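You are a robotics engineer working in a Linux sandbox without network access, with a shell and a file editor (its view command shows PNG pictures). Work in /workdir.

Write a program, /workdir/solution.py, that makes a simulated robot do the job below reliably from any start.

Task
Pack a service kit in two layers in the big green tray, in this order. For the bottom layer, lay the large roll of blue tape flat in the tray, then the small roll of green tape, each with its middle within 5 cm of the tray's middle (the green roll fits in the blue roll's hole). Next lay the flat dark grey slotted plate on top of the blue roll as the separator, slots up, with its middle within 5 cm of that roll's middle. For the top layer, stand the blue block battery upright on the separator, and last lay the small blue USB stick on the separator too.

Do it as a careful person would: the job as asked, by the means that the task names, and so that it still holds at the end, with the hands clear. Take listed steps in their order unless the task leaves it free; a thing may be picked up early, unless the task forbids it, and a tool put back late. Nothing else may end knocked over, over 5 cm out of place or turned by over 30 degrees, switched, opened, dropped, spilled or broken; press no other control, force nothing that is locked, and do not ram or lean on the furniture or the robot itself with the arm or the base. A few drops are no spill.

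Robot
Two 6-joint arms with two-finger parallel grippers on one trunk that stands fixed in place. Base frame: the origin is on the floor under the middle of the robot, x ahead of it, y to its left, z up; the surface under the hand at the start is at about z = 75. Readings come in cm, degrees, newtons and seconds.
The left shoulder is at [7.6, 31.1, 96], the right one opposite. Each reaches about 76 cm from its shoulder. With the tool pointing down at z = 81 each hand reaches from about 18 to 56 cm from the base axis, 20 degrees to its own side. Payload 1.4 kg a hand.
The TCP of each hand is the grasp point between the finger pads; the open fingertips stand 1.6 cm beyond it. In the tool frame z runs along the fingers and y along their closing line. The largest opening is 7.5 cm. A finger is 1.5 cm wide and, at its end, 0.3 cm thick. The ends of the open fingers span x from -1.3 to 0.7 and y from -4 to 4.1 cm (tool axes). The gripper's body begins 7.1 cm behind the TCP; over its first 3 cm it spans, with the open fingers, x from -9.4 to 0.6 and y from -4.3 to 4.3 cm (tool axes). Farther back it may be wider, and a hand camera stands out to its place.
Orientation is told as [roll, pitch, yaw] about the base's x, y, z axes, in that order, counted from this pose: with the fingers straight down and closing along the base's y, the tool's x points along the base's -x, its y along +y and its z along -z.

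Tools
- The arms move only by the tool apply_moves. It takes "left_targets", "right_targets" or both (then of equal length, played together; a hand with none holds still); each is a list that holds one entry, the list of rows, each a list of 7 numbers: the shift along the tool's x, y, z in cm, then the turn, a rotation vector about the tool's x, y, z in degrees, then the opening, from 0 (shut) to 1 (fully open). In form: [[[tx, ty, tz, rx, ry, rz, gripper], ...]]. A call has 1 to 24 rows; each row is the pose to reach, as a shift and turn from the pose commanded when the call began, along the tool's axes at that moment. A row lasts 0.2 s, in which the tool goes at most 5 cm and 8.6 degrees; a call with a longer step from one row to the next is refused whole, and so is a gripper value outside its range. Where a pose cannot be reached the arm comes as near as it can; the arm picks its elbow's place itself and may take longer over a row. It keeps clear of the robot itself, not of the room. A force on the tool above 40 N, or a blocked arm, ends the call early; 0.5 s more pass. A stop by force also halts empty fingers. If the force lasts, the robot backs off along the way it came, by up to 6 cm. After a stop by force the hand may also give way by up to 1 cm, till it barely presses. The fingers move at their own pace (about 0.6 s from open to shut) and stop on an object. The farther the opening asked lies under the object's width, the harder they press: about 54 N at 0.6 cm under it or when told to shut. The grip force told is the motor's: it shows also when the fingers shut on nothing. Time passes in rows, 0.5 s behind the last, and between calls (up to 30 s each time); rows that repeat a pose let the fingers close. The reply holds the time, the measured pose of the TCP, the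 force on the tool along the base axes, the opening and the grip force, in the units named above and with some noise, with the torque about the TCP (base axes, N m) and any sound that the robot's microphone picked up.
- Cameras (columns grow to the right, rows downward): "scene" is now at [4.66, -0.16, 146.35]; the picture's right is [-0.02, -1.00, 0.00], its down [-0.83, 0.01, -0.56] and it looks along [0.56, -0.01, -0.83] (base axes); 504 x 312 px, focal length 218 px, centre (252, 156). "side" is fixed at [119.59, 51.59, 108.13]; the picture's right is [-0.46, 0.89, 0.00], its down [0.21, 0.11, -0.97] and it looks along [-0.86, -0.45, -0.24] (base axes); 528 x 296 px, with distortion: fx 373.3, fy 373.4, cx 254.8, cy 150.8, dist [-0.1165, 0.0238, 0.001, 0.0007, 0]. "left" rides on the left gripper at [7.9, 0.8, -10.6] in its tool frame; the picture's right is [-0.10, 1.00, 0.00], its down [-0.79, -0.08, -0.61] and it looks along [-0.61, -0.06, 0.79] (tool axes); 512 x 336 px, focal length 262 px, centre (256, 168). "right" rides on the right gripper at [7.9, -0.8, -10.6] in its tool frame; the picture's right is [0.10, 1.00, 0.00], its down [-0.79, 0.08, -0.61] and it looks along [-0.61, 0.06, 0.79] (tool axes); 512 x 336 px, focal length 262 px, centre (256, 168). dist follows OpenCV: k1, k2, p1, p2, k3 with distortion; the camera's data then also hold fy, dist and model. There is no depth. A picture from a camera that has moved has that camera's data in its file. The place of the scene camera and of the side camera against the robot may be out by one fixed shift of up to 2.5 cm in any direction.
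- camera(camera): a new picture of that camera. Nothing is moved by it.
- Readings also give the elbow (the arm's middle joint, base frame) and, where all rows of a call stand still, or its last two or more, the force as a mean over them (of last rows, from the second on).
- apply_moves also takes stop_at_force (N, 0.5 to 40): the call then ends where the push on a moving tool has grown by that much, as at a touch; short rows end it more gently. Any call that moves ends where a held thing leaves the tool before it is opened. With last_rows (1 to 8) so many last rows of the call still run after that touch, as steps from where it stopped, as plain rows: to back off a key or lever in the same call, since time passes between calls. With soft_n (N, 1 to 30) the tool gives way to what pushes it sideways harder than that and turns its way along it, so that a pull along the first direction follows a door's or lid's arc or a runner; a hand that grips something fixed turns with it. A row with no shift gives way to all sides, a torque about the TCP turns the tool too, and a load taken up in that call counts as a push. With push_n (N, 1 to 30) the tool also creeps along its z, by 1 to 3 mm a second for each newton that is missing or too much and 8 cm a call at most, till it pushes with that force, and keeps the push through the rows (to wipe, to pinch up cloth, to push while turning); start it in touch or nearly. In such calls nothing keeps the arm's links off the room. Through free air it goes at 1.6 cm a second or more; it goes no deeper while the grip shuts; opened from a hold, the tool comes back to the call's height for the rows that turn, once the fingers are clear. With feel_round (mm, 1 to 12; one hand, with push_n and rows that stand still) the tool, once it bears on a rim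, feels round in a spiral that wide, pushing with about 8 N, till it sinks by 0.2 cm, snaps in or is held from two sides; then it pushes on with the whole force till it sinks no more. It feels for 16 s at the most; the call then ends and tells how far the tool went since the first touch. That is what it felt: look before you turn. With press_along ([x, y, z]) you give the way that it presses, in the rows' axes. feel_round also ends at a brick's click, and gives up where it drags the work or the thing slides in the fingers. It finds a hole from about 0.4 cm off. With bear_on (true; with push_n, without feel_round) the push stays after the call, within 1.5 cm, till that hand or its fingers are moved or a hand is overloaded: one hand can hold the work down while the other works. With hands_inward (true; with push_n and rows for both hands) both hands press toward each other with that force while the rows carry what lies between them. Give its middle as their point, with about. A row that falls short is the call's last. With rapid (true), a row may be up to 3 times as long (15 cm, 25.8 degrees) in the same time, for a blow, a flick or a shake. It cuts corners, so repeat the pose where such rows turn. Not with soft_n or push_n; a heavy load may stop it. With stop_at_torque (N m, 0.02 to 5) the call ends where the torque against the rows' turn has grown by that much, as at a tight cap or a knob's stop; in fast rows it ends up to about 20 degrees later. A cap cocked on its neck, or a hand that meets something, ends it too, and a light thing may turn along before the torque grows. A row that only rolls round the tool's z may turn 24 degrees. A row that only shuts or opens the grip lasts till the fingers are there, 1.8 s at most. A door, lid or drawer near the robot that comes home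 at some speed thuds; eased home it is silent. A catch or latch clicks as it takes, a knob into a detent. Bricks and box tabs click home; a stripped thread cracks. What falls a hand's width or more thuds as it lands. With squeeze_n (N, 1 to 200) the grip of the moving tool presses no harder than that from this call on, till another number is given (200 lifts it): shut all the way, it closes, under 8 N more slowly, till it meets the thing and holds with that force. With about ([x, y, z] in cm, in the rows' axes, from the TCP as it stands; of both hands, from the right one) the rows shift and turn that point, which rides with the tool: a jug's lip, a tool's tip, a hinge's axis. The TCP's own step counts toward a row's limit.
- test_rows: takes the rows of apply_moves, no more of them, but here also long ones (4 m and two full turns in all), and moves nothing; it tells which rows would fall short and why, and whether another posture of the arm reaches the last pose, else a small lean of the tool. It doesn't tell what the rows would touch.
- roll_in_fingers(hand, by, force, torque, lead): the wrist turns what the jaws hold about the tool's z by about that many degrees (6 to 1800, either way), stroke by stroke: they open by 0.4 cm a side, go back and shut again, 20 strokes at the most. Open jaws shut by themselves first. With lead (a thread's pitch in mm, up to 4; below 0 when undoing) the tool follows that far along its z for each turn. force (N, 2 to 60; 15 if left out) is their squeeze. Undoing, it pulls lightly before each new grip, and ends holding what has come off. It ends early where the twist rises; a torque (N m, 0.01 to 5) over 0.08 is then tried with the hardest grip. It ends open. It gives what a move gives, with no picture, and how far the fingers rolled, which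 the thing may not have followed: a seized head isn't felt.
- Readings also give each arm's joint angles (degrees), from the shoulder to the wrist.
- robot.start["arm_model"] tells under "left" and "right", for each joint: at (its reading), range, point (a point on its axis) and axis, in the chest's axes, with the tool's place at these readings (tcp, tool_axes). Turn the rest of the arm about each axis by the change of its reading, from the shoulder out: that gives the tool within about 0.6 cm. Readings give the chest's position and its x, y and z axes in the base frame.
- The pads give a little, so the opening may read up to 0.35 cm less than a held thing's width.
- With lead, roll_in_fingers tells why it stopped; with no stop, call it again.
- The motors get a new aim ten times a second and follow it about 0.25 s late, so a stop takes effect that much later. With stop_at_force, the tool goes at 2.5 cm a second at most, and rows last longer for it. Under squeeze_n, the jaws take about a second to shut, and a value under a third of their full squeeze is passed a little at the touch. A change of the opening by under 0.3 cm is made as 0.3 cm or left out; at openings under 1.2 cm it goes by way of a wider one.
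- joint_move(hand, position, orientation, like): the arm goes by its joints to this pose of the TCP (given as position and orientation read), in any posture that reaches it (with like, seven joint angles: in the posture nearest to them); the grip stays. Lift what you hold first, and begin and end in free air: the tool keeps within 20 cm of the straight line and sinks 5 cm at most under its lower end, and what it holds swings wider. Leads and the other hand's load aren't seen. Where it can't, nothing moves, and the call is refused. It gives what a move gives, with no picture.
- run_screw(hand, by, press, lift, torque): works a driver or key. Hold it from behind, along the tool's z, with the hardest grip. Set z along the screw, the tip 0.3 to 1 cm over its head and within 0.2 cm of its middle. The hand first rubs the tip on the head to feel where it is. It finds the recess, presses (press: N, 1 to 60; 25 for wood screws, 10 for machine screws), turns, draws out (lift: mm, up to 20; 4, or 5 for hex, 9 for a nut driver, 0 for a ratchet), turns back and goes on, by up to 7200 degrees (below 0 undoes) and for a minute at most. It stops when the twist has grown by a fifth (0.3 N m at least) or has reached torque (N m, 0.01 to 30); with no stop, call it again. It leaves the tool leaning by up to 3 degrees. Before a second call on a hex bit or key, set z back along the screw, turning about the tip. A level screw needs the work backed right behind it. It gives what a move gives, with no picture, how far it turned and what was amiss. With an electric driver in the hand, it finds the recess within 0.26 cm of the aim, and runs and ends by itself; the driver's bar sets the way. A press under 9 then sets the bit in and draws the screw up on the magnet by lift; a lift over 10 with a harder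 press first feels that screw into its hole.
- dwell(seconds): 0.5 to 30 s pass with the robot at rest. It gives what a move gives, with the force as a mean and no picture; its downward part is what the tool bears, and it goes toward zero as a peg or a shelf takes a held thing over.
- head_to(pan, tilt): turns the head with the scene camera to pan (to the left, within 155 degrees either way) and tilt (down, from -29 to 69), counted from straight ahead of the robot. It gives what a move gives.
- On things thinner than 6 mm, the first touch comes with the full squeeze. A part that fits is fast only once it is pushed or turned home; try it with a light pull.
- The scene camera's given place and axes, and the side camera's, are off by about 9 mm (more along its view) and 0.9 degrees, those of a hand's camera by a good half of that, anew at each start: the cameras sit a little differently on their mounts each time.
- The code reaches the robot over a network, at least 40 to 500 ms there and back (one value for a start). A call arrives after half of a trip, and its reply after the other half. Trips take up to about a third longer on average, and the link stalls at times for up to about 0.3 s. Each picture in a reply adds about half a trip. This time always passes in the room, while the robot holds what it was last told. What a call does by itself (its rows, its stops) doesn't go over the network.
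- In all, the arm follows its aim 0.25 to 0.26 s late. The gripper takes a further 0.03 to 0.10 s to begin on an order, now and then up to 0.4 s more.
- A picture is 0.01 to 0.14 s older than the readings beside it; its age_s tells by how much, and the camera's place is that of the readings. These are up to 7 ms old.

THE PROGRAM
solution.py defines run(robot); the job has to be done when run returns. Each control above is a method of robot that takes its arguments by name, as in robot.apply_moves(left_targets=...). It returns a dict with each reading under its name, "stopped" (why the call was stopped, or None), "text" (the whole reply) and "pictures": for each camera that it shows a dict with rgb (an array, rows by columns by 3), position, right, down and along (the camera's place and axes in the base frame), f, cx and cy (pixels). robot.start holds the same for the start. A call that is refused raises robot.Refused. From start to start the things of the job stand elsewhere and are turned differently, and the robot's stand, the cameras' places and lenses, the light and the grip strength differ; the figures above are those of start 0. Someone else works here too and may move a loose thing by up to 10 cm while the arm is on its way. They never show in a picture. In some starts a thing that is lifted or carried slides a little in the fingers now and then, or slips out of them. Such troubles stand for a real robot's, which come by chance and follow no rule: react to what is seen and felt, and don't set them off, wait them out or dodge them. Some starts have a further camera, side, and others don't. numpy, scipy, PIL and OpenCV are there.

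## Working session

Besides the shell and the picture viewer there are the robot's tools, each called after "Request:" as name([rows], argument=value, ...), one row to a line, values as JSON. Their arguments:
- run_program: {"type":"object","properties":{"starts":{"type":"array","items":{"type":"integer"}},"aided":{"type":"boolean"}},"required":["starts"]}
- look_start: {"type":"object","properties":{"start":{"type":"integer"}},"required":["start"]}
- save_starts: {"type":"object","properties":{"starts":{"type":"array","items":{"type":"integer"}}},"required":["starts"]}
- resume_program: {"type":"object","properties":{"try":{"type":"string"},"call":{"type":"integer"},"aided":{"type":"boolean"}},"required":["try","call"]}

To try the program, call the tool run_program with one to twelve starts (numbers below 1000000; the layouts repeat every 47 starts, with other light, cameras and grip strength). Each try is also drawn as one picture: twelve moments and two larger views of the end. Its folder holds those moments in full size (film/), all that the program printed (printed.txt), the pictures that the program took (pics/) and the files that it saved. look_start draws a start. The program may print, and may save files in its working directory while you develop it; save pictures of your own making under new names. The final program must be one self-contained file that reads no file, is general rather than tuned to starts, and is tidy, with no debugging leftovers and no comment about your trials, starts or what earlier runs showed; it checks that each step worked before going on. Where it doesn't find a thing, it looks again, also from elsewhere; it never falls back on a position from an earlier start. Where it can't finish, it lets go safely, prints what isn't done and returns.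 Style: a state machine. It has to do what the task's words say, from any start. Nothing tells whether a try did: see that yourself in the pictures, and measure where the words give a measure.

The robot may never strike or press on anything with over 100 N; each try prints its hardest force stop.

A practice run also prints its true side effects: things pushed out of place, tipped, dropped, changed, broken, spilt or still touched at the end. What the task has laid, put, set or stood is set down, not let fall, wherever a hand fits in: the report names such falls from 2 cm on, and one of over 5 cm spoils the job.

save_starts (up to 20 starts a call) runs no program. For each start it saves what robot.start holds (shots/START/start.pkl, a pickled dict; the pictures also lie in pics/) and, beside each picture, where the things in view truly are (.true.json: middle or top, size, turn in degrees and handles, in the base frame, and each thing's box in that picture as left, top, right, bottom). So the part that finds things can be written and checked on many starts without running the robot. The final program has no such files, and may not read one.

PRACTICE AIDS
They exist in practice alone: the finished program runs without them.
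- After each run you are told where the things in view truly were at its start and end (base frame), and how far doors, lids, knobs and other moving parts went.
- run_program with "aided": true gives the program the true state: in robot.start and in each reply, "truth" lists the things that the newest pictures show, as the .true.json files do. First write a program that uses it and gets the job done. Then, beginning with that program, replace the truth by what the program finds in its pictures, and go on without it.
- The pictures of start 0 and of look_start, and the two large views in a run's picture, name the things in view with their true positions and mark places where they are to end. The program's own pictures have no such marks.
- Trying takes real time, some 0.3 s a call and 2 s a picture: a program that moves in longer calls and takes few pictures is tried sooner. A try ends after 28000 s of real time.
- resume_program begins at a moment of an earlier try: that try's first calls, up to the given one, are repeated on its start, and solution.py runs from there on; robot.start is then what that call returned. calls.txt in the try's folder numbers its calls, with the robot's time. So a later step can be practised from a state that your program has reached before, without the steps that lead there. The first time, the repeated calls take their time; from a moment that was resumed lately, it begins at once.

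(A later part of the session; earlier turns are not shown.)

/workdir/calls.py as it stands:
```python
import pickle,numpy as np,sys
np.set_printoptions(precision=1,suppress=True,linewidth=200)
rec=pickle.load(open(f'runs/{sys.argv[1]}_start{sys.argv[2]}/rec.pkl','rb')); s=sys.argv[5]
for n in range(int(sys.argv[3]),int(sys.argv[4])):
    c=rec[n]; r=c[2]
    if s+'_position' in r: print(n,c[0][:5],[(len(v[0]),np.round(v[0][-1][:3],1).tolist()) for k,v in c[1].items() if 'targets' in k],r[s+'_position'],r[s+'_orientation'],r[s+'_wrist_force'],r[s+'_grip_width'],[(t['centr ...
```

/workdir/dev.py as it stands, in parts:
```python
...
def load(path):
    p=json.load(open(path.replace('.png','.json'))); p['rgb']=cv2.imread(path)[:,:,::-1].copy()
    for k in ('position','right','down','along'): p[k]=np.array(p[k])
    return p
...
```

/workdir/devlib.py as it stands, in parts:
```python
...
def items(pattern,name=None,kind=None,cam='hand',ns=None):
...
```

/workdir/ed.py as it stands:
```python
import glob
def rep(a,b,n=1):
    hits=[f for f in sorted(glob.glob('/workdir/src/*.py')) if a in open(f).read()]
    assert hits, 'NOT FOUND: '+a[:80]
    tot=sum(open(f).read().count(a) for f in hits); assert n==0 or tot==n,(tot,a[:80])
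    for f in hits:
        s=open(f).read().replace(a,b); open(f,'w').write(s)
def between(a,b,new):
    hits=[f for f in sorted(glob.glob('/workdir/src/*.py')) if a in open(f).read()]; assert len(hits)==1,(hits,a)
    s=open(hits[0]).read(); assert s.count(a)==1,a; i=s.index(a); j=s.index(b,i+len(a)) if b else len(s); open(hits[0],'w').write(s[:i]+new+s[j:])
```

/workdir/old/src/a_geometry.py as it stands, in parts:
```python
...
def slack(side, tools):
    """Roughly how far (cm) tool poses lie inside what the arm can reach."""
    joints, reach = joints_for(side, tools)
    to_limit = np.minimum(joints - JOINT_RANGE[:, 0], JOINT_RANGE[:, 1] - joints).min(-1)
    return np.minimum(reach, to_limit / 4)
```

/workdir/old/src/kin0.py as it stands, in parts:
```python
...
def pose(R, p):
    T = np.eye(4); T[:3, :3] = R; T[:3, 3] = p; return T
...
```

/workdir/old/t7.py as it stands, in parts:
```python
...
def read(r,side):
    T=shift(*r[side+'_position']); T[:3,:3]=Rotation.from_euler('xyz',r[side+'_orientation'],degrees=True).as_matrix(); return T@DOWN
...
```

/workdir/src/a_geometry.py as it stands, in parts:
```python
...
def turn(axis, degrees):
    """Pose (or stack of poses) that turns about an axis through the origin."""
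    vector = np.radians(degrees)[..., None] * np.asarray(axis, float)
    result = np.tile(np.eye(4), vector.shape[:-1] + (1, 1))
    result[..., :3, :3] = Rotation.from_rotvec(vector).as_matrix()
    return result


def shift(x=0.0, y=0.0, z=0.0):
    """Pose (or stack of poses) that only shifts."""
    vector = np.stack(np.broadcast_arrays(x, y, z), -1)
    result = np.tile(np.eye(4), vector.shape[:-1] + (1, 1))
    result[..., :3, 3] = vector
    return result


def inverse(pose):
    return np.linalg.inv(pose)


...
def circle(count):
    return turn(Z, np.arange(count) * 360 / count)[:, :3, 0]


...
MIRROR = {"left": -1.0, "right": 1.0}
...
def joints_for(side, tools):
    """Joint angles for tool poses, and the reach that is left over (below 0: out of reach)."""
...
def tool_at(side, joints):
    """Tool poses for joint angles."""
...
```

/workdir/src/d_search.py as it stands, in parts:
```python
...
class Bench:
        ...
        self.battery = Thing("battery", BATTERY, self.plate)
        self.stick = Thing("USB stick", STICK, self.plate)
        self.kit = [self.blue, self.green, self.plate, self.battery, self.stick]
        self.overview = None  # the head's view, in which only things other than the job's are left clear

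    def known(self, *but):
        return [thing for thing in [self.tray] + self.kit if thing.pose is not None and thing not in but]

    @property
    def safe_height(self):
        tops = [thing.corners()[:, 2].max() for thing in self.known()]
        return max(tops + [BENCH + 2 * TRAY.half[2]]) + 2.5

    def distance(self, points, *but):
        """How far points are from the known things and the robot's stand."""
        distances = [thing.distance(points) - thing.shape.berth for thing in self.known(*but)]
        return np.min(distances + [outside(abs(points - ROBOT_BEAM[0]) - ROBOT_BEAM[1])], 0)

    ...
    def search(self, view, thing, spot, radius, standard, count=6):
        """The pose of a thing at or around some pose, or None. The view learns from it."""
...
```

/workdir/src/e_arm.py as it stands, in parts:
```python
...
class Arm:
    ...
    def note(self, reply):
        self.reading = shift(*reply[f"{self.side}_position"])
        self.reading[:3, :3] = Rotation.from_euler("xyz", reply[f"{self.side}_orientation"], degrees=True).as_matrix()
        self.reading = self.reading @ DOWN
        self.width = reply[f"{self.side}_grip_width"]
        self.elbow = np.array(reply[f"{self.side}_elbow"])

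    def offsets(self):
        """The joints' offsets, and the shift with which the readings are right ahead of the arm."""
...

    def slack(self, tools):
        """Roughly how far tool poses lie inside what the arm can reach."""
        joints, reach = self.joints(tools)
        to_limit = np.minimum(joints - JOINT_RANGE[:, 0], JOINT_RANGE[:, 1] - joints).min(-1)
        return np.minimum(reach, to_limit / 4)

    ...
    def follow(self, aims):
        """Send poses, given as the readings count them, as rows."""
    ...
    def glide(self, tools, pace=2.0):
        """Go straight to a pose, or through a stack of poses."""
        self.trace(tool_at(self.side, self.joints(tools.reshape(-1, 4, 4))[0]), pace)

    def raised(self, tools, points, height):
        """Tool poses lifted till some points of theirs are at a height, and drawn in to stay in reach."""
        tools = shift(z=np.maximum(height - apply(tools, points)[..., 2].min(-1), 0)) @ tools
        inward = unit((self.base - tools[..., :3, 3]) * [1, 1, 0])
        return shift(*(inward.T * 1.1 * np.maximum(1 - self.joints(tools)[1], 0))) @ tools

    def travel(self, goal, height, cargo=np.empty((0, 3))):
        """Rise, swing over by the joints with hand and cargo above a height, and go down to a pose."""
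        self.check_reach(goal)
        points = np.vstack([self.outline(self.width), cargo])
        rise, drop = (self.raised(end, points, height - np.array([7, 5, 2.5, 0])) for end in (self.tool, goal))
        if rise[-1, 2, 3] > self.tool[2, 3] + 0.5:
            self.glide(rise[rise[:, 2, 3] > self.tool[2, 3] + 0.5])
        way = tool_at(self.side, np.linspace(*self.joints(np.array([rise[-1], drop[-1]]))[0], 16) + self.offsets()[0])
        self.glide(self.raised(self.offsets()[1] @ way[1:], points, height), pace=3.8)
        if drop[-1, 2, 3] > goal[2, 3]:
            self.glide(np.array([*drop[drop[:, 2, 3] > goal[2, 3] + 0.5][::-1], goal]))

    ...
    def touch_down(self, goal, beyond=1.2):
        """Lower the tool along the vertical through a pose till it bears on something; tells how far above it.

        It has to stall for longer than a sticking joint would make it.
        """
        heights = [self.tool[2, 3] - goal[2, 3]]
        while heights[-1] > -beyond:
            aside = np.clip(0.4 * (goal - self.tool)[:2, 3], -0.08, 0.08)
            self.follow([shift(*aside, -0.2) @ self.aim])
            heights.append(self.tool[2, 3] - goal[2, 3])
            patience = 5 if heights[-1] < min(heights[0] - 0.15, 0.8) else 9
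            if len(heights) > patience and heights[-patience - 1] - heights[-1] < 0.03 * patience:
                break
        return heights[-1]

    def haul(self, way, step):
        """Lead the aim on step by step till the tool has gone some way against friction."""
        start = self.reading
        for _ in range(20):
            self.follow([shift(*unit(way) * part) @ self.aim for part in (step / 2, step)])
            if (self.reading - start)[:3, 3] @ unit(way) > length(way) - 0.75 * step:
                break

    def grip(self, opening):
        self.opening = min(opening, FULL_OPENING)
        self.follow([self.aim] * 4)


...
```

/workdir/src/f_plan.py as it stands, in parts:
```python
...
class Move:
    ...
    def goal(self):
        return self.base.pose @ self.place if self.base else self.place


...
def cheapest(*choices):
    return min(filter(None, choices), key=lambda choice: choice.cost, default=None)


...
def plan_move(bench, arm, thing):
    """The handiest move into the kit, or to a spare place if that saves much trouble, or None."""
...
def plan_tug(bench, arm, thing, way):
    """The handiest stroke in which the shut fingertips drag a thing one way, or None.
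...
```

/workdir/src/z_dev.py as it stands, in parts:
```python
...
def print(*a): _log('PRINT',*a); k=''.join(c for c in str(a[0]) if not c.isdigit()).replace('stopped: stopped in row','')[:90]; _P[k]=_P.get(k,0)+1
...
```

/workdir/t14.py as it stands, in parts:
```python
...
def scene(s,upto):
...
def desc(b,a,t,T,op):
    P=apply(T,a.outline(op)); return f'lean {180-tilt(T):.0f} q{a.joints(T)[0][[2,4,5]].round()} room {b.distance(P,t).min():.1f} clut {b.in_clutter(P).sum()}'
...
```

```bash
cd /workdir && python3 - <<'E'
from ed import *
between('''    @property
    def tool(self):''','''    def slack(self, tools):''','''    def stretch(self, tools):
        """The way in which the arm stretches out, the reach left over and how much of it that shift takes.

        The straighter the elbow is, the more the tool truly stays behind along that way.
        """
        joints, reach = joints_for(self.side, tools)
        outward = turn(Z, MIRROR[self.side] * joints[..., 0])[..., :3, 0]
        return outward.T, reach, abs(outward @ self.offsets()[1][:3, 3] - 0.4) + 1e-6

    def true_pose(self, joints):
        """True tool poses for joint readings."""
        offsets, moved = self.offsets()
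        tools = tool_at(self.side, joints + offsets)
        outward, reach, taken = self.stretch(tools)
        return shift(*-outward * taken ** 2 / np.maximum(4 * reach, 2 * taken)) @ moved @ tools

    @property
    def tool(self):
        return self.true_pose(joints_for(self.side, self.reading)[0])

    def joints(self, tools):
        """Joint readings for true tool poses, and the reach that is left over."""
        offsets, moved = self.offsets()
        tools = inverse(moved) @ tools
        outward, reach, taken = self.stretch(tools)
        spare = np.maximum(reach, taken)
        joints, _ = joints_for(self.side, shift(*outward * (spare - np.sqrt(spare ** 2 - taken ** 2)) / 2) @ tools)
        return joints - offsets, reach - np.maximum(taken - 0.4, 0)

''')
rep('''        way = tool_at(self.side, np.linspace(*self.joints(np.array([rise[-1], drop[-1]]))[0], 16) + self.offsets()[0])
        self.glide(self.raised(self.offsets()[1] @ way[1:], points, height), pace=3.8)
''','''        way = self.true_pose(np.linspace(*self.joints(np.array([rise[-1], drop[-1]]))[0], 16))
        self.glide(self.raised(way[1:], points, height), pace=3.8)
''')
E
sed -n 25,70p src/a_geometry.py; python3 calls.py 024 205 112 123 right 'memory tray'; cat > t49.py <<'E'
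import glob,pickle,re,numpy as np,collections,sys
R=collections.defaultdict(list)
for d in sorted(glob.glob(f'runs/{sys.argv[1]}_*')):
    rec=pickle.load(open(d+'/rec.pkl','rb'))
    for l in open(d+'/log.txt'):
        m=re.match(r'\[\d+\] ([A-Z_]+ .*)',l)
        if m and not m.group(1).startswith(('PRINT','STOP')): st=m.group(1)
        m=re.match(r'\[(\d+)\]\s+touch',l)
        if m:
            n=int(m.group(1)); s='left' if 'left_targets' in rec[n][1] else 'right'
            R[st].append([np.linalg.norm(rec[k][2][s+'_wrist_force']) for k in (n,n+1)])
for k,v in R.items(): print(k,len(v),np.percentile(v,[10,50,90,100],axis=0).T.round().tolist())
E
python3 t49.py '02[1-4]'
```

```text
X, Y, Z = np.eye(3)
BENCH = 75.0
DOWN = np.diag([-1.0, 1.0, -1.0, 1.0])


def turn(axis, degrees):
    """Pose (or stack of poses) that turns about an axis through the origin."""
    vector = np.radians(degrees)[..., None] * np.asarray(axis, float)
    result = np.tile(np.eye(4), vector.shape[:-1] + (1, 1))
    result[..., :3, :3] = Rotation.from_rotvec(vector).as_matrix()
    return result


def shift(x=0.0, y=0.0, z=0.0):
    """Pose (or stack of poses) that only shifts."""
    vector = np.stack(np.broadcast_arrays(x, y, z), -1)
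    result = np.tile(np.eye(4), vector.shape[:-1] + (1, 1))
    result[..., :3, 3] = vector
    return result


def inverse(pose):
    return np.linalg.inv(pose)


def apply(pose, points):
    """Points (n x 3) carried by a pose or by each of a stack of poses."""
    return np.asarray(points, float) @ np.swapaxes(pose[..., :3, :3], -1, -2) + pose[..., None, :3, 3]


def nudge(change, pivot):
    """Pose that turns by change[:3] (a rotation vector) about a pivot, then shifts by change[3:]."""
    return shift(*(pivot + change[3:])) @ turn(change[:3], 1.0) @ shift(*-pivot)


def difference(start, end):
    """Rotation vector and shift, in the outer frame's axes, that lead from one pose to another."""
    rotation = Rotation.from_matrix(end[:3, :3] @ start[:3, :3].T).as_rotvec(degrees=True)
    return np.r_[rotation, end[:3, 3] - start[:3, 3]]


def length(vectors):
    return np.linalg.norm(vectors, axis=-1)


def unit(vectors):
112 apply [(3, [0.5, 0.1, 0.7])] [36.68, -36.95, 77.64] [-4.5, -31.9, -21.8] [-1.7, 0.6, 1.8] 6.7 [([37.4, -37.0, 75.5], 152.0, 0)]
113 apply [(1, [0.1, 0.0, 0.2])] [36.58, -36.94, 77.33] [-4.6, -31.6, -21.8] [-1.4, -0.7, 3.0] 6.7 [([37.4, -37.0, 75.5], 152.0, 0)]
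114 apply [(1, [0.1, 0.0, 0.2])] [36.62, -36.92, 77.26] [-4.6, -31.6, -21.7] [-1.1, 0.2, 4.0] 6.7 [([37.4, -37.0, 75.5], 152.0, 0)]
115 apply [(1, [0.1, 0.0, 0.2])] [36.62, -36.93, 77.22] [-4.6, -31.6, -21.7] [-3.4, -0.3, 7.2] 6.7 [([37.4, -37.0, 75.5], 152.0, 0)]
116 apply [(1, [0.1, 0.0, 0.2])] [36.63, -36.92, 77.21] [-4.6, -31.6, -21.7] [-4.4, 0.2, 8.8] 6.7 [([37.4, -37.0, 75.5], 152.0, 0)]
117 apply [(1, [0.1, 0.0, 0.2])] [36.64, -36.92, 77.18] [-4.6, -31.6, -21.7] [-5.6, 0.1, 13.3] 6.7 [([37.4, -37.0, 75.5], 152.0, 0)]
118 apply [(1, [0.1, 0.0, 0.2])] [36.65, -36.92, 77.14] [-4.7, -31.6, -21.7] [-9.1, 1.1, 16.5] 6.7 [([37.4, -37.0, 75.5], 152.0, 0)]
119 apply [(1, [0.1, 0.0, 0.2])] [36.66, -36.92, 77.11] [-4.7, -31.6, -21.7] [-11.0, 0.9, 19.8] 6.7 [([37.4, -37.1, 75.5], 152.0, 0)]
120 apply [(1, [0.1, 0.0, 0.2])] [36.67, -36.92, 77.1] [-4.7, -31.6, -21.7] [-11.3, 1.5, 22.1] 6.7 [([37.4, -37.1, 75.5], 152.0, 0)]
121 apply [(4, [-0.0, -0.0, 0.0])] [37.1, -37.04, 77.32] [-4.6, -32.7, -21.8] [3.0, 0.1, -0.5] 4.78 [([37.5, -37.0, 75.5], 152.0, 0)]
122 apply [(4, [-0.0, 0.0, 0.0])] [37.18, -37.06, 77.33] [-4.5, -32.9, -21.9] [1.0, 0.5, 2.0] 6.38 [([37.5, -37.0, 75.5], 152.0, 0)]
SET_DOWN blue roll 48 [[5.0, 7.0, 9.0, 11.0], [1.0, 2.0, 4.0, 8.0]]
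SET_DOWN green roll 49 [[4.0, 7.0, 9.0, 10.0], [1.0, 3.0, 4.0, 6.0]]
TUG slotted plate 17 [[9.0, 14.0, 17.0, 20.0], [11.0, 14.0, 18.0, 22.0]]
GRASP slotted plate 54 [[6.0, 10.0, 17.0, 25.0], [5.0, 9.0, 15.0, 21.0]]
SET_DOWN slotted plate 48 [[5.0, 8.0, 10.0, 12.0], [1.0, 4.0, 7.0, 9.0]]
SET_DOWN battery 48 [[3.0, 8.0, 11.0, 13.0], [1.0, 2.0, 3.0, 5.0]]
GRASP USB stick 50 [[4.0, 7.0, 12.0, 13.0], [4.0, 5.0, 8.0, 10.0]]
SET_DOWN USB stick 47 [[3.0, 5.0, 8.0, 9.0], [2.0, 4.0, 7.0, 9.0]]
TUG USB stick 19 [[2.0, 6.0, 9.0, 10.0], [6.0, 7.0, 8.0, 9.0]]
TUG battery 1 [[6.0, 6.0, 6.0, 6.0], [7.0, 7.0, 7.0, 7.0]]
```

```bash
cd /workdir && python3 - <<'E'
from ed import *
rep('''        self.elbow = np.array(reply[f"{self.side}_elbow"])
''','''        self.elbow = np.array(reply[f"{self.side}_elbow"])
        self.upward_force = reply[f"{self.side}_wrist_force"][2]
''')
between('''        It has to stall for longer than a sticking''','''    def haul(''','''        Unless the force shows it plainly, it has to stall for longer than a sticking joint would make it.
        """
        heights, free_force = [self.tool[2, 3] - goal[2, 3]], self.upward_force
        while heights[-1] > -beyond:
            aside = np.clip(0.4 * (goal - self.tool)[:2, 3], -0.08, 0.08)
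            self.follow([shift(*aside, -0.2) @ self.aim])
            heights.append(self.tool[2, 3] - goal[2, 3])
            patience = 5 if heights[-1] < min(heights[0] - 0.15, 0.8) else 9
            stalled = len(heights) > patience and heights[-patience - 1] - heights[-1] < 0.03 * patience
            if stalled or self.upward_force > free_force + 10 and heights[-2] - heights[-1] < 0.08:
                break
        return heights[-1]

''')
E
cat > t50.py <<'E'
exec(open('t14.py').read().split("if __name__")[0])
j,b,t,a=scene(2,4)
for p in (0,1,3,6,-3,-5):
    a.calibration.errors[3]=p
    q=np.array([[10,75,q3,20,80,10] for q3 in (20,26,32,42,60,100)],float); T=a.true_pose(q); q2,r=a.joints(T)
    print(p,a.offsets()[1][:3,3],'x',T[:,0,3],'back',q2[:,2],'reach',r, a.joints(T[3])[1], np.allclose(a.true_pose(q[3]),T[3]))
for s in (2,3,4,5,19):
  j,b,t,a=scene(s,4)
  for p in (0,3,6,-3,-5):
    a.calibration.errors[3]=p; m=plan_move(b,a,t); k=cheapest(*(plan_tug(b,a,t,w) for w in circle(12))) if not m or m.cost>4.5 else None
    print(s,p,m and f'MOVE {m.cost:.1f} {"" if m.base else "RELAY "}w{m.grip.width:.1f} '+desc(b,a,t,t.pose@m.grip.approach,m.grip.opening), k and f'TUG {k.cost:.1f} {k.drag[:2,3].round(1)} '+desc(b,a,t,k.start,0.) or '')
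E
time python3 t50.py
```

```text
0 [0. 0. 0.] x [76.1  74.89 73.22 69.36 59.65 30.29] back [ 20.    25.97  32.    42.    60.   100.  ] reach [ 0.27  0.43  0.71  1.58  4.15 13.94] 1.5844262494957537 True
1 [ 0.42  0.   -0.08] x [76.47 75.16 73.39 69.46 59.68 30.34] back [ 20.  26.  32.  42.  60. 100.] reach [ 0.08  0.29  0.65  1.56  4.14 13.93] 1.5587985651787974 True
3 [ 1.26  0.   -0.23] x [76.4  75.02 73.33 69.47 59.67 30.43] back [ 20.    26.    31.98  42.    60.   100.  ] reach [ 0.05  0.27  0.48  1.23  3.75 13.51] 1.232719732197428 True
6 [ 2.52  0.   -0.46] x [76.25 74.78 72.86 69.07 59.49 30.55] back [ 20.  26.  32.  42.  60. 100.] reach [-0.59 -0.36  0.01  0.57  2.72 12.32] 0.5732313677064909 True
-3 [-1.26  0.    0.23] x [74.92 73.75 72.1  68.73 59.43 30.12] back [ 20.  26.  32.  42.  60. 100.] reach [-0.36 -0.14  0.23  0.75  3.07 12.74] 0.7505639076731625 True
-5 [-2.1   0.    0.39] x [74.11 73.01 71.42 68.02 59.18 29.99] back [ 20.  26.  32.  42.  60. 100.] reach [-0.78 -0.55 -0.19  0.47  2.44 11.97] 0.46810828457946796 True
2 0 MOVE 11.8 w1.8 lean 48 q[33. 98.  7.] room 1.6 clut 0 TUG 7.7 [-4.8 -2.8] lean 60 q[ 45.  62. -78.] room 1.0 clut 0
2 3 MOVE 7.8 w1.8 lean 45 q[36. 97.  7.] room 1.6 clut 0 TUG 5.8 [-5.5  0. ] lean 55 q[ 43.  63. -81.] room 2.2 clut 0
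2 6 MOVE 7.9 w1.8 lean 45 q[43. 98.  8.] room 1.6 clut 0 TUG 5.9 [-5.5  0. ] lean 55 q[ 50.  63. -81.] room 2.2 clut 0
2 -3 None TUG 11.3 [-2.8 -4.8] lean 60 q[ 45.  62. -78.] room 0.9 clut 0
2 -5 None TUG 19.9 [-0.  -5.5] lean 55 q[  44.   64. -110.] room 1.1 clut 0
3 0 MOVE 13.9 w5.8 lean 53 q[38. 91.  1.] room 18.2 clut 0 TUG 4.6 [-5.5  0. ] lean 55 q[ 44.  93. -58.] room 14.7 clut 0
3 3 MOVE 5.7 w5.8 lean 50 q[42. 91.  1.] room 18.2 clut 0 TUG 4.5 [-5.5  0. ] lean 50 q[ 47.  78. -70.] room 16.7 clut 0
3 6 MOVE 5.7 w5.8 lean 50 q[49. 91.  1.] room 18.2 clut 0 TUG 4.5 [-5.5  0. ] lean 50 q[ 54.  78. -70.] room 16.7 clut 0
3 -3 None TUG 6.4 [-5.5  0. ] lean 55 q[ 45. 101.  98.] room 12.4 clut 0
3 -5 None TUG 17.9 [0.  5.5] lean 55 q[48. 99. 96.] room 15.2 clut 0
4 0 None TUG 10.7 [-4.8 -2.8] lean 60 q[ 30.  61. -79.] room 3.5 clut 0
4 3 None TUG 10.2 [-4.8 -2.8] lean 60 q[ 44.  61. -79.] room 3.5 clut 0
4 6 None TUG 10.2 [-4.8 -2.8] lean 55 q[  52.   63. -111.] room 2.9 clut 0
4 -3 None TUG 23.4 [0.  5.5] lean 60 q[  49.   58. -112.] room 7.2 clut 0
4 -5 None 
5 0 MOVE 7.5 w1.8 lean 48 q[39. 98.  7.] room 5.1 clut 0 TUG 5.2 [-4.8 -2.8] lean 50 q[ 42.  80. -69.] room 3.2 clut 0
5 3 MOVE 6.6 w1.8 lean 45 q[42. 98.  8.] room 5.0 clut 0 TUG 4.7 [-4.8 -2.8] lean 50 q[47. 88. 58.] room 4.0 clut 0
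5 6 MOVE 6.6 w1.8 lean 45 q[49. 98.  8.] room 5.0 clut 0 TUG 4.8 [-4.8 -2.8] lean 50 q[54. 88. 59.] room 4.0 clut 0
5 -3 None TUG 7.6 [-4.8 -2.8] lean 55 q[44. 87. 88.] room 2.5 clut 0
5 -5 None TUG 11.3 [-2.8 -4.8] lean 55 q[ 48.  79. -98.] room 3.3 clut 0
19 0 MOVE 14.5 w1.8 lean 48 q[ 35. 100.   9.] room 0.7 clut 11 TUG 10.8 [-4.8 -2.8] lean 50 q[45. 87. 58.] room 1.4 clut 9
19 3 MOVE 11.6 w1.8 lean 48 q[ 42. 100.   9.] room 0.9 clut 8 TUG 10.1 [-2.8 -4.8] lean 45 q[ 37.  80. -40.] room 1.7 clut 0
19 6 MOVE 11.6 w1.8 lean 48 q[ 50. 100.   9.] room 0.9 clut 8 TUG 10.2 [-2.8 -4.8] lean 45 q[ 45.  80. -40.] room 1.7 clut 0
19 -3 None TUG 12.0 [-4.8 -2.8] lean 55 q[43. 87. 58.] room 1.6 clut 9
19 -5 None TUG 15.6 [-4.8 -2.8] lean 55 q[ 49.  78. -99.] room 0.7 clut 13
real	1m2.256s
user	1m0.239s
sys	0m0.999s
```

```bash
cd /workdir && python3 calls.py 024 207 181 210 right 'block battery' | cut -c1-170; cat > t51.py <<'E'
import glob,re,collections
R=collections.defaultdict(list)
for f in sorted(glob.glob('runs/02[1-9]*/log.txt')+glob.glob('runs/01[5-8]*/log.txt')):
    for l in open(f):
        m=re.search(r'\] SET_DOWN (.*)',l)
        if m: name=m.group(1)
        m=re.search(r'heldfit.* tilt (\d+) ERR.*truetilt (\d+)',l)
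        if m and 3<int(m.group(2))<170: print(f[5:-8],name,l.strip()[:200].replace('  ',' '))
E
python3 t51.py
```

```text
181 apply [(5, [1.5, 0.2, 1.3])] [54.73, -11.52, 83.62] [-0.3, -45.4, 9.2] [0.4, 0.1, 1.7] 4.28 [([54.7, -12.5, 77.4], -174.0, 0)]
182 apply [(7, [2.5, -0.0, 2.4])] [54.74, -11.54, 80.17] [-0.6, -45.2, 9.1] [1.5, -0.4, 2.5] 4.28 [([54.7, -12.5, 77.4], -174.0, 0)]
183 apply [(4, [-0.0, 0.0, -0.0])] [54.64, -11.56, 80.1] [-0.7, -44.9, 9.2] [-0.5, -1.1, 2.7] 1.66 [([54.7, -12.5, 77.4], -174.0, 0)]
184 apply [(9, [-7.2, -0.2, -7.1])] [54.26, -11.74, 88.46] [-1.3, -43.3, 9.6] [-0.1, -1.0, -2.6] 1.66 [([54.3, -12.7, 84.8], -173.0, 12)]
185 apply [(12, [-2.8, 23.0, 2.4])] [54.98, 11.39, 90.01] [-5.0, -45.4, 59.8] [-6.7, -5.4, -1.5] 1.66 [([55.2, 9.6, 86.1], -125.0, 14)]
186 apply [(4, [2.0, 0.2, 2.0])] [54.67, 11.3, 86.23] [-4.3, -44.1, 59.4] [4.0, 3.1, 0.0] 1.66 [([54.9, 9.5, 82.3], -125.0, 13)]
187 dwell [] [54.66, 11.31, 86.23] [-4.2, -44.1, 59.4] [5.2, 4.1, 0.4] 1.66 [([54.9, 9.5, 82.3], -125.0, 13)]
189 apply [(3, [-0.5, 0.6, 0.8])] [54.82, 12.56, 86.92] [-4.6, -46.4, 59.3] [-2.9, -3.4, 0.1] 1.66 [([55.2, 10.8, 83.0], -126.0, 15)]
190 apply [(3, [0.6, 0.1, 0.3])] [54.61, 12.49, 85.51] [-4.2, -45.7, 58.6] [5.4, 2.5, -0.1] 1.66 [([54.9, 10.7, 81.6], -126.0, 14)]
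191 apply [(2, [-0.3, -0.1, -0.3])] [54.6, 12.47, 85.54] [-4.2, -45.7, 58.6] [3.2, 1.7, -1.4] 1.66 [([54.9, 10.7, 81.6], -126.0, 14)]
192 apply [(2, [-0.3, -0.1, -0.3])] [54.52, 12.36, 85.75] [-4.0, -45.3, 58.4] [-0.5, -1.2, -2.0] 1.66 [([54.8, 10.6, 81.8], -126.0, 14)]
193 apply [(2, [-0.2, -0.1, -0.1])] [54.58, 12.43, 86.04] [-4.1, -45.6, 58.5] [-3.9, -2.9, -1.0] 1.66 [([54.9, 10.7, 82.1], -126.0, 14)]
194 dwell [] [54.59, 12.44, 86.06] [-4.1, -45.6, 58.5] [-3.0, -2.8, -1.9] 1.66 [([54.9, 10.7, 82.1], -126.0, 14)]
196 apply [(2, [0.6, -0.0, 0.2])] [54.54, 12.32, 85.61] [-4.1, -45.9, 58.4] [11.1, 8.5, -0.8] 1.66 [([54.8, 10.7, 81.6], -126.0, 14)]
197 apply [(2, [0.1, -0.0, -0.0])] [54.53, 12.28, 85.58] [-4.1, -46.0, 58.4] [6.5, 6.2, 0.1] 1.66 [([54.8, 10.7, 81.6], -126.0, 15)]
198 apply [(1, [0.2, -0.0, 0.1])] [54.54, 12.28, 85.57] [-4.1, -46.1, 58.4] [7.2, 6.0, 0.4] 1.66 [([54.8, 10.7, 81.6], -126.0, 15)]
199 apply [(1, [0.2, -0.0, 0.1])] [54.64, 12.35, 85.58] [-4.3, -46.4, 58.5] [7.3, 6.8, 0.3] 1.66 [([54.9, 10.7, 81.6], -126.0, 15)]
200 apply [(1, [0.2, 0.0, 0.1])] [54.69, 12.42, 85.58] [-4.5, -46.9, 58.7] [8.5, 6.3, 1.1] 1.66 [([55.0, 10.8, 81.6], -126.0, 15)]
201 apply [(1, [0.2, 0.0, 0.1])] [54.67, 12.37, 85.58] [-4.6, -47.1, 58.8] [6.9, 5.5, 0.9] 1.66 [([55.0, 10.8, 81.6], -126.0, 16)]
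202 apply [(1, [0.2, 0.0, 0.1])] [54.69, 12.34, 85.58] [-4.8, -47.4, 58.8] [7.3, 6.3, 1.1] 1.66 [([55.0, 10.8, 81.6], -126.0, 16)]
203 apply [(1, [0.2, 0.0, 0.1])] [54.74, 12.26, 85.59] [-4.9, -47.6, 58.8] [7.3, 5.4, -0.3] 1.66 [([55.0, 10.8, 81.6], -126.0, 16)]
204 apply [(1, [0.2, 0.1, 0.1])] [54.7, 12.39, 85.58] [-5.1, -48.1, 59.1] [7.3, 6.8, 1.9] 1.66 [([55.1, 10.9, 81.6], -126.0, 17)]
205 apply [(1, [0.2, 0.0, 0.1])] [54.71, 12.34, 85.56] [-5.2, -48.4, 59.2] [5.2, 4.4, 2.5] 1.66 [([55.1, 10.9, 81.6], -126.0, 17)]
206 apply [(1, [0.2, 0.0, 0.1])] [54.69, 12.32, 85.59] [-5.4, -48.7, 59.3] [8.2, 7.1, 1.8] 1.66 [([55.1, 10.9, 81.6], -126.0, 17)]
207 apply [(4, [-0.0, 0.0, 0.0])] [54.39, 12.16, 85.23] [-4.7, -47.8, 58.8] [2.5, 2.0, 0.8] 3.26 [([55.9, 12.0, 81.3], -126.0, 0)]
208 apply [(8, [-3.0, -0.2, -2.8])] [53.95, 11.8, 87.47] [-3.8, -45.9, 58.1] [0.6, 0.1, -0.9] 3.26 [([55.9, 12.0, 81.3], -126.0, 0)]
209 apply [(3, [-1.1, 0.0, -1.2])] [53.95, 11.78, 89.97] [-3.8, -46.1, 58.2] [-2.9, -2.1, -2.2] 3.26 [([55.9, 12.0, 81.3], -126.0, 0)]
015_start51 USB stick [274]  heldfit 1.00/0.9/0.86/0 d [ 0.64 1.06 -3.99 0.01 0.03 -0.05] [46.76 9.14 80.48] yaw 142 tilt 1 ERR [-0.04 0.24 0.08] yaw -5 truetilt 6
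015_start52 battery [148]  heldfit 0.97/0.6/0.79/0 d [-0.25 -0.28 -0.09 0.03 0.05 -0.04] [52.76 9.5 82.44] yaw -129 tilt 1 ERR [0.16 0.6 0.04] yaw -0 truetilt 5
015_start53 USB stick [377]  heldfit 1.00/0.9/0.93/0 d [-1.4 -1.9  3.38 -0.09 0.08 0.13] [39.97 2.74 82.51] yaw 139 tilt 3 ERR [ 0.07 0.34 -0.09] yaw 20 truetilt 10
015_start53 USB stick [380]  heldfit 0.97/0.9/0.95/0 d [-0.56 -0.73 0.27 -0.06 -0.03 0.01] [39.34 2.43 80.52] yaw 136 tilt 1 ERR [0.04 0.13 0.12] yaw 19 truetilt 7
015_start81 USB stick [202]  heldfit 1.00/0.2/0.67/0 d [ 0.71 -0.43 0.2 -0.03 -0.12 0.07] [40.71 7.36 80.6 ] yaw -114 tilt 1 ERR [0.01 0.36 0.3 ] yaw 2 truetilt 6
016_start113 battery [270]  heldfit 1.00/0.6/0.92/0 d [ 0.08 0.  -0.37 0.06 0.09 -0.04] [56.49 11.63 82.25] yaw -133 tilt 0 ERR [ 0.99 0.63 -0.25] yaw -5 truetilt 9
016_start211 battery [152]  heldfit 1.00/0.6/0.88/0 d [-0.15 0.03 -0.43 -0.06 -0.05 0.03] [47.19 10.67 82.45] yaw -151 tilt 0 ERR [ 1.09 0.97 -0.45] yaw -3 truetilt 13
016_start211 USB stick [231]  heldfit 0.96/0.7/0.77/0 d [ 3.22 0.71 -0.29 0.04 -0.12 -0.51] [44.38 5.6 82.39] yaw -61 tilt 3 ERR [-0.32 0.9  0.19] yaw 1 truetilt 7
016_start211 USB stick [236]  heldfit 0.96/0.7/0.80/0 d [ 0.03 -0.07 0.71 -0.  -0.04 0.01] [43.57 6.1 80.54] yaw -60 tilt 0 ERR [-0.23 0.9  0.24] yaw 1 truetilt 5
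017_start258 USB stick [224]  heldfit 0.88/0.2/0.71/0 d [-1.13 0.29 -0.04 0.06 0.24 0.12] [41.01 9.64 82.94] yaw -106 tilt 1 ERR [ 0.01 0.04 -0.06] yaw 0 truetilt 8
017_start258 USB stick [231]  heldfit 0.88/0.2/0.77/0 d [-0.68 0.04 0.12 0.03 0.1  0.01] [40.63 9.6 80.28] yaw -105 tilt 1 ERR [ 0.33 0.1 -0.02] yaw -0 truetilt 9
017_start98 USB stick [248]  heldfit 0.94/0.9/0.84/0 d [-1.28 -0.96 2.3  0.02 0.31 -0.1 ] [47.77 8.1 82.73] yaw 156 tilt 2 ERR [-0.13 0.7 -0.07] yaw 1 truetilt 4
021_start114 USB stick [233]  heldfit 0.92/0.9/0.77/0 d [-0.95 -0.51 3.98 0.07 0.13 -0.03] [42.97 7.71 82.74] yaw 132 tilt 1 ERR [0.17 0.11 0.04] yaw 4 truetilt 4
021_start114 USB stick [236]  heldfit 0.86/0.9/0.79/0 d [-0.16 -0.32 0.29 -0.04 -0.05 0.04] [42.52 7.76 80.72] yaw 129 tilt 0 ERR [0.02 0.26 0.22] yaw 4 truetilt 4
021_start116 battery [162]  heldfit 0.91/0.5/0.89/0 d [ 0.07 0.27 -0.37 -0.18 -0.26 -0.27] [39.4  8.86 82.77] yaw 43 tilt 1 ERR [-0.2 -0.04 0.77] yaw -2 truetilt 5
021_start116 USB stick [210]  heldfit 1.00/0.3/0.79/0 d [ 0.05 2.14 -0.81 0.12 -0.02 -0.28] [34.31 10.61 82.61] yaw -3 tilt 2 ERR [0.51 0.51 0.11] yaw -2 truetilt 6
021_start116 USB stick [217]  heldfit 1.00/0.3/0.78/0 d [-0.06 0.56 -0.21 -0.03 -0.01 0.01] [33.89 10.27 80.34] yaw -2 tilt 1 ERR [0.59 0.37 0.14] yaw -2 truetilt 4
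021_start120 green roll [71]  heldfit 0.86/0.7/0.78/0 d [ 2.17 2.68 0.03 -0.05 0.09 -0.32] [48.08 -2.35 81.75] yaw -50 tilt 3 ERR [ 0.08 -0.35 0.05] yaw 135 truetilt 5
021_start121 green roll [59]  heldfit 0.81/0.7/0.79/0 d [ 2.09 2.79 0.03 -0.13 0.18 -0.5 ] [49.  0.87 81.87] yaw -51 tilt 3 ERR [-0.1 -0.43 0.37] yaw 74 truetilt 5
022_start129 USB stick [449]  heldfit 1.00/0.9/0.85/0 d [-1.25 -1.03 4.07 0.04 0.13 0.02] [49.19 3.57 83.12] yaw 134 tilt 2 ERR [ 0.09 0.27 -0.08] yaw 4 truetilt 5
022_start129 USB stick [455]  heldfit 1.00/0.9/0.82/0 d [-0.17 -0.79 0.77 -0.15 -0.15 0.1 ] [48.35 3.39 80.57] yaw 131 tilt 1 ERR [-0.15 0.29 0.17] yaw 6 truetilt 4
023_start151 blue roll [19]  heldfit 1.00/0.7/0.84/0 d [ 2.72 1.79 -0.15 -0.15 0.05 -0.1 ] [45.32 0.68 79.6 ] yaw -56 tilt 3 ERR [ 0.32 -0.42 0.1 ] yaw -52 truetilt 4
023_start151 USB stick [218]  heldfit 0.83/0.9/0.85/0 d [-0.71 -0.85 2.78 0.11 0.21 0.11] [46.29 -2.93 82.93] yaw 141 tilt 1 ERR [-0.11 0.17 0.03] yaw 3 truetilt 5
023_start151 USB stick [221]  heldfit 0.89/0.9/0.86/0 d [-0.54 -0.99 2.25 -0.1 -0.11 0.02] [46.27 -2.85 80.59] yaw 141 tilt 1 ERR [-0.23 0.15 0.19] yaw 5 truetilt 4
023_start152 USB stick [231]  heldfit 1.00/0.5/0.61/0 d [ 0.5  0.1  0.31 0.05 -0.13 0.11] [40.02 3.06 80.53] yaw -72 tilt 1 ERR [0.22 0.16 0.13] yaw -1 truetilt 4
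023_start155 battery [171]  heldfit 0.93/0.7/0.83/0 d [ 0.1 -0.19 -0.43 0.27 0.16 -0.26] [53.96 3.27 82.12] yaw 114 tilt 0 ERR [ 0.16 0.37 -0.08] yaw 177 truetilt 4
023_start155 USB stick [231]  heldfit 0.89/0.5/0.56/0 d [ 0.69 0.01 0.51 0.01 -0.11 0.1 ] [49.41 -1.61 80.45] yaw -86 tilt 1 ERR [-0.09 -0.11 0.25] yaw 1 truetilt 4
023_start176 USB stick [252]  heldfit 1.00/0.9/0.83/0 d [-0.48 -1.86 2.19 -0.06 0.14 -0.02] [53.29 3.65 82.71] yaw 175 tilt 2 ERR [-0.01 0.25 0.01] yaw 2 truetilt 4
024_start207 slotted plate [145]  heldfit 0.91/0.8/0.59/0 d [-1.62 1.  0.1 -0.12 -0.2 -0.21] [55.26 7.49 80.66] yaw 55 tilt 3 ERR [0.36 0.39 0.26] yaw -179 truetilt 4
024_start207 battery [188]  heldfit 0.90/0.6/0.86/0 d [ 0.07 0.04 1.82 -0.13 -0.25 -0.44] [55.01 9.55 83.01] yaw 56 tilt 1 ERR [0.11 0.05 0.71] yaw -179 truetilt 13
024_start207 battery [195]  heldfit 0.93/0.6/0.87/0 d [-0.05 -0.25 -0.13 0.09 0.14 -0.11] [55.26 10.76 82.44] yaw 55 tilt 0 ERR [0.36 0.06 0.34] yaw -179 truetilt 14
024_start208 USB stick [232]  heldfit 0.86/0.9/0.80/0 d [-1.19 -0.83 5.25 0.17 0.23 0.03] [42.68 7.85 83.05] yaw 134 tilt 2 ERR [0.18 0.15 0.05] yaw 6 truetilt 7
024_start208 USB stick [236]  heldfit 1.00/0.9/0.78/0 d [-0.11 -0.69 0.79 -0.13 -0.13 0.12] [41.97 7.75 80.48] yaw 130 tilt 1 ERR [0.07 0.25 0.18] yaw 6 truetilt 5
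```

```bash
cd /workdir && ls && wc -l src/*.py && grep -n "MOST_ATTEMPTS" src/*.py && cat build.sh
```

```text
build.sh
calls.py
dev.py
devlib.py
ed.py
exp1.py
exp2.py
exp3.py
exp4.py
fake.py
lg.sh
mont.py
moved.py
old
pics
replay.py
runs
shots
solution.py
src
start0
t1.py
t10.py
t11.py
t12.py
t13.py
t14.py
t15.py
t16.py
t17.py
t18.py
t19.py
t2.py
t20.py
t21.py
t22.py
t22b.py
t23.py
t24.py
t25.py
t26.py
t27.py
t28.py
t29.py
t3.py
t30.py
t31.py
t32.py
t33.py
t34.py
t35.py
t4.py
t40.py
t41.py
t42.py
t43.py
t44.py
t45.py
t46.py
t47.py
t48.py
t49.py
t5.py
t50.py
t51.py
t6.py
t7.py
t8.py
t9.py
tab.py
tab2.py
tch.py
tdn.py
tr.py
v
  177 src/a_geometry.py
  180 src/b_vision.py
  341 src/c_shapes.py
  296 src/d_search.py
  223 src/e_arm.py
  135 src/f_plan.py
  308 src/g_job.py
   76 src/z_dev.py
 1736 total
src/g_job.py:5:MOST_ATTEMPTS = 14  # for each thing
src/g_job.py:56:        if self.thing.attempts > MOST_ATTEMPTS + 3 * self.thing.packed:
#!/bin/bash
cd /workdir
if [ "$1" = final ]; then cat src/[a-y]_*.py > solution.py; else cat src/[a-z]_*.py $1 > solution.py; fi
python3 -c "import solution" && wc -l solution.py
```

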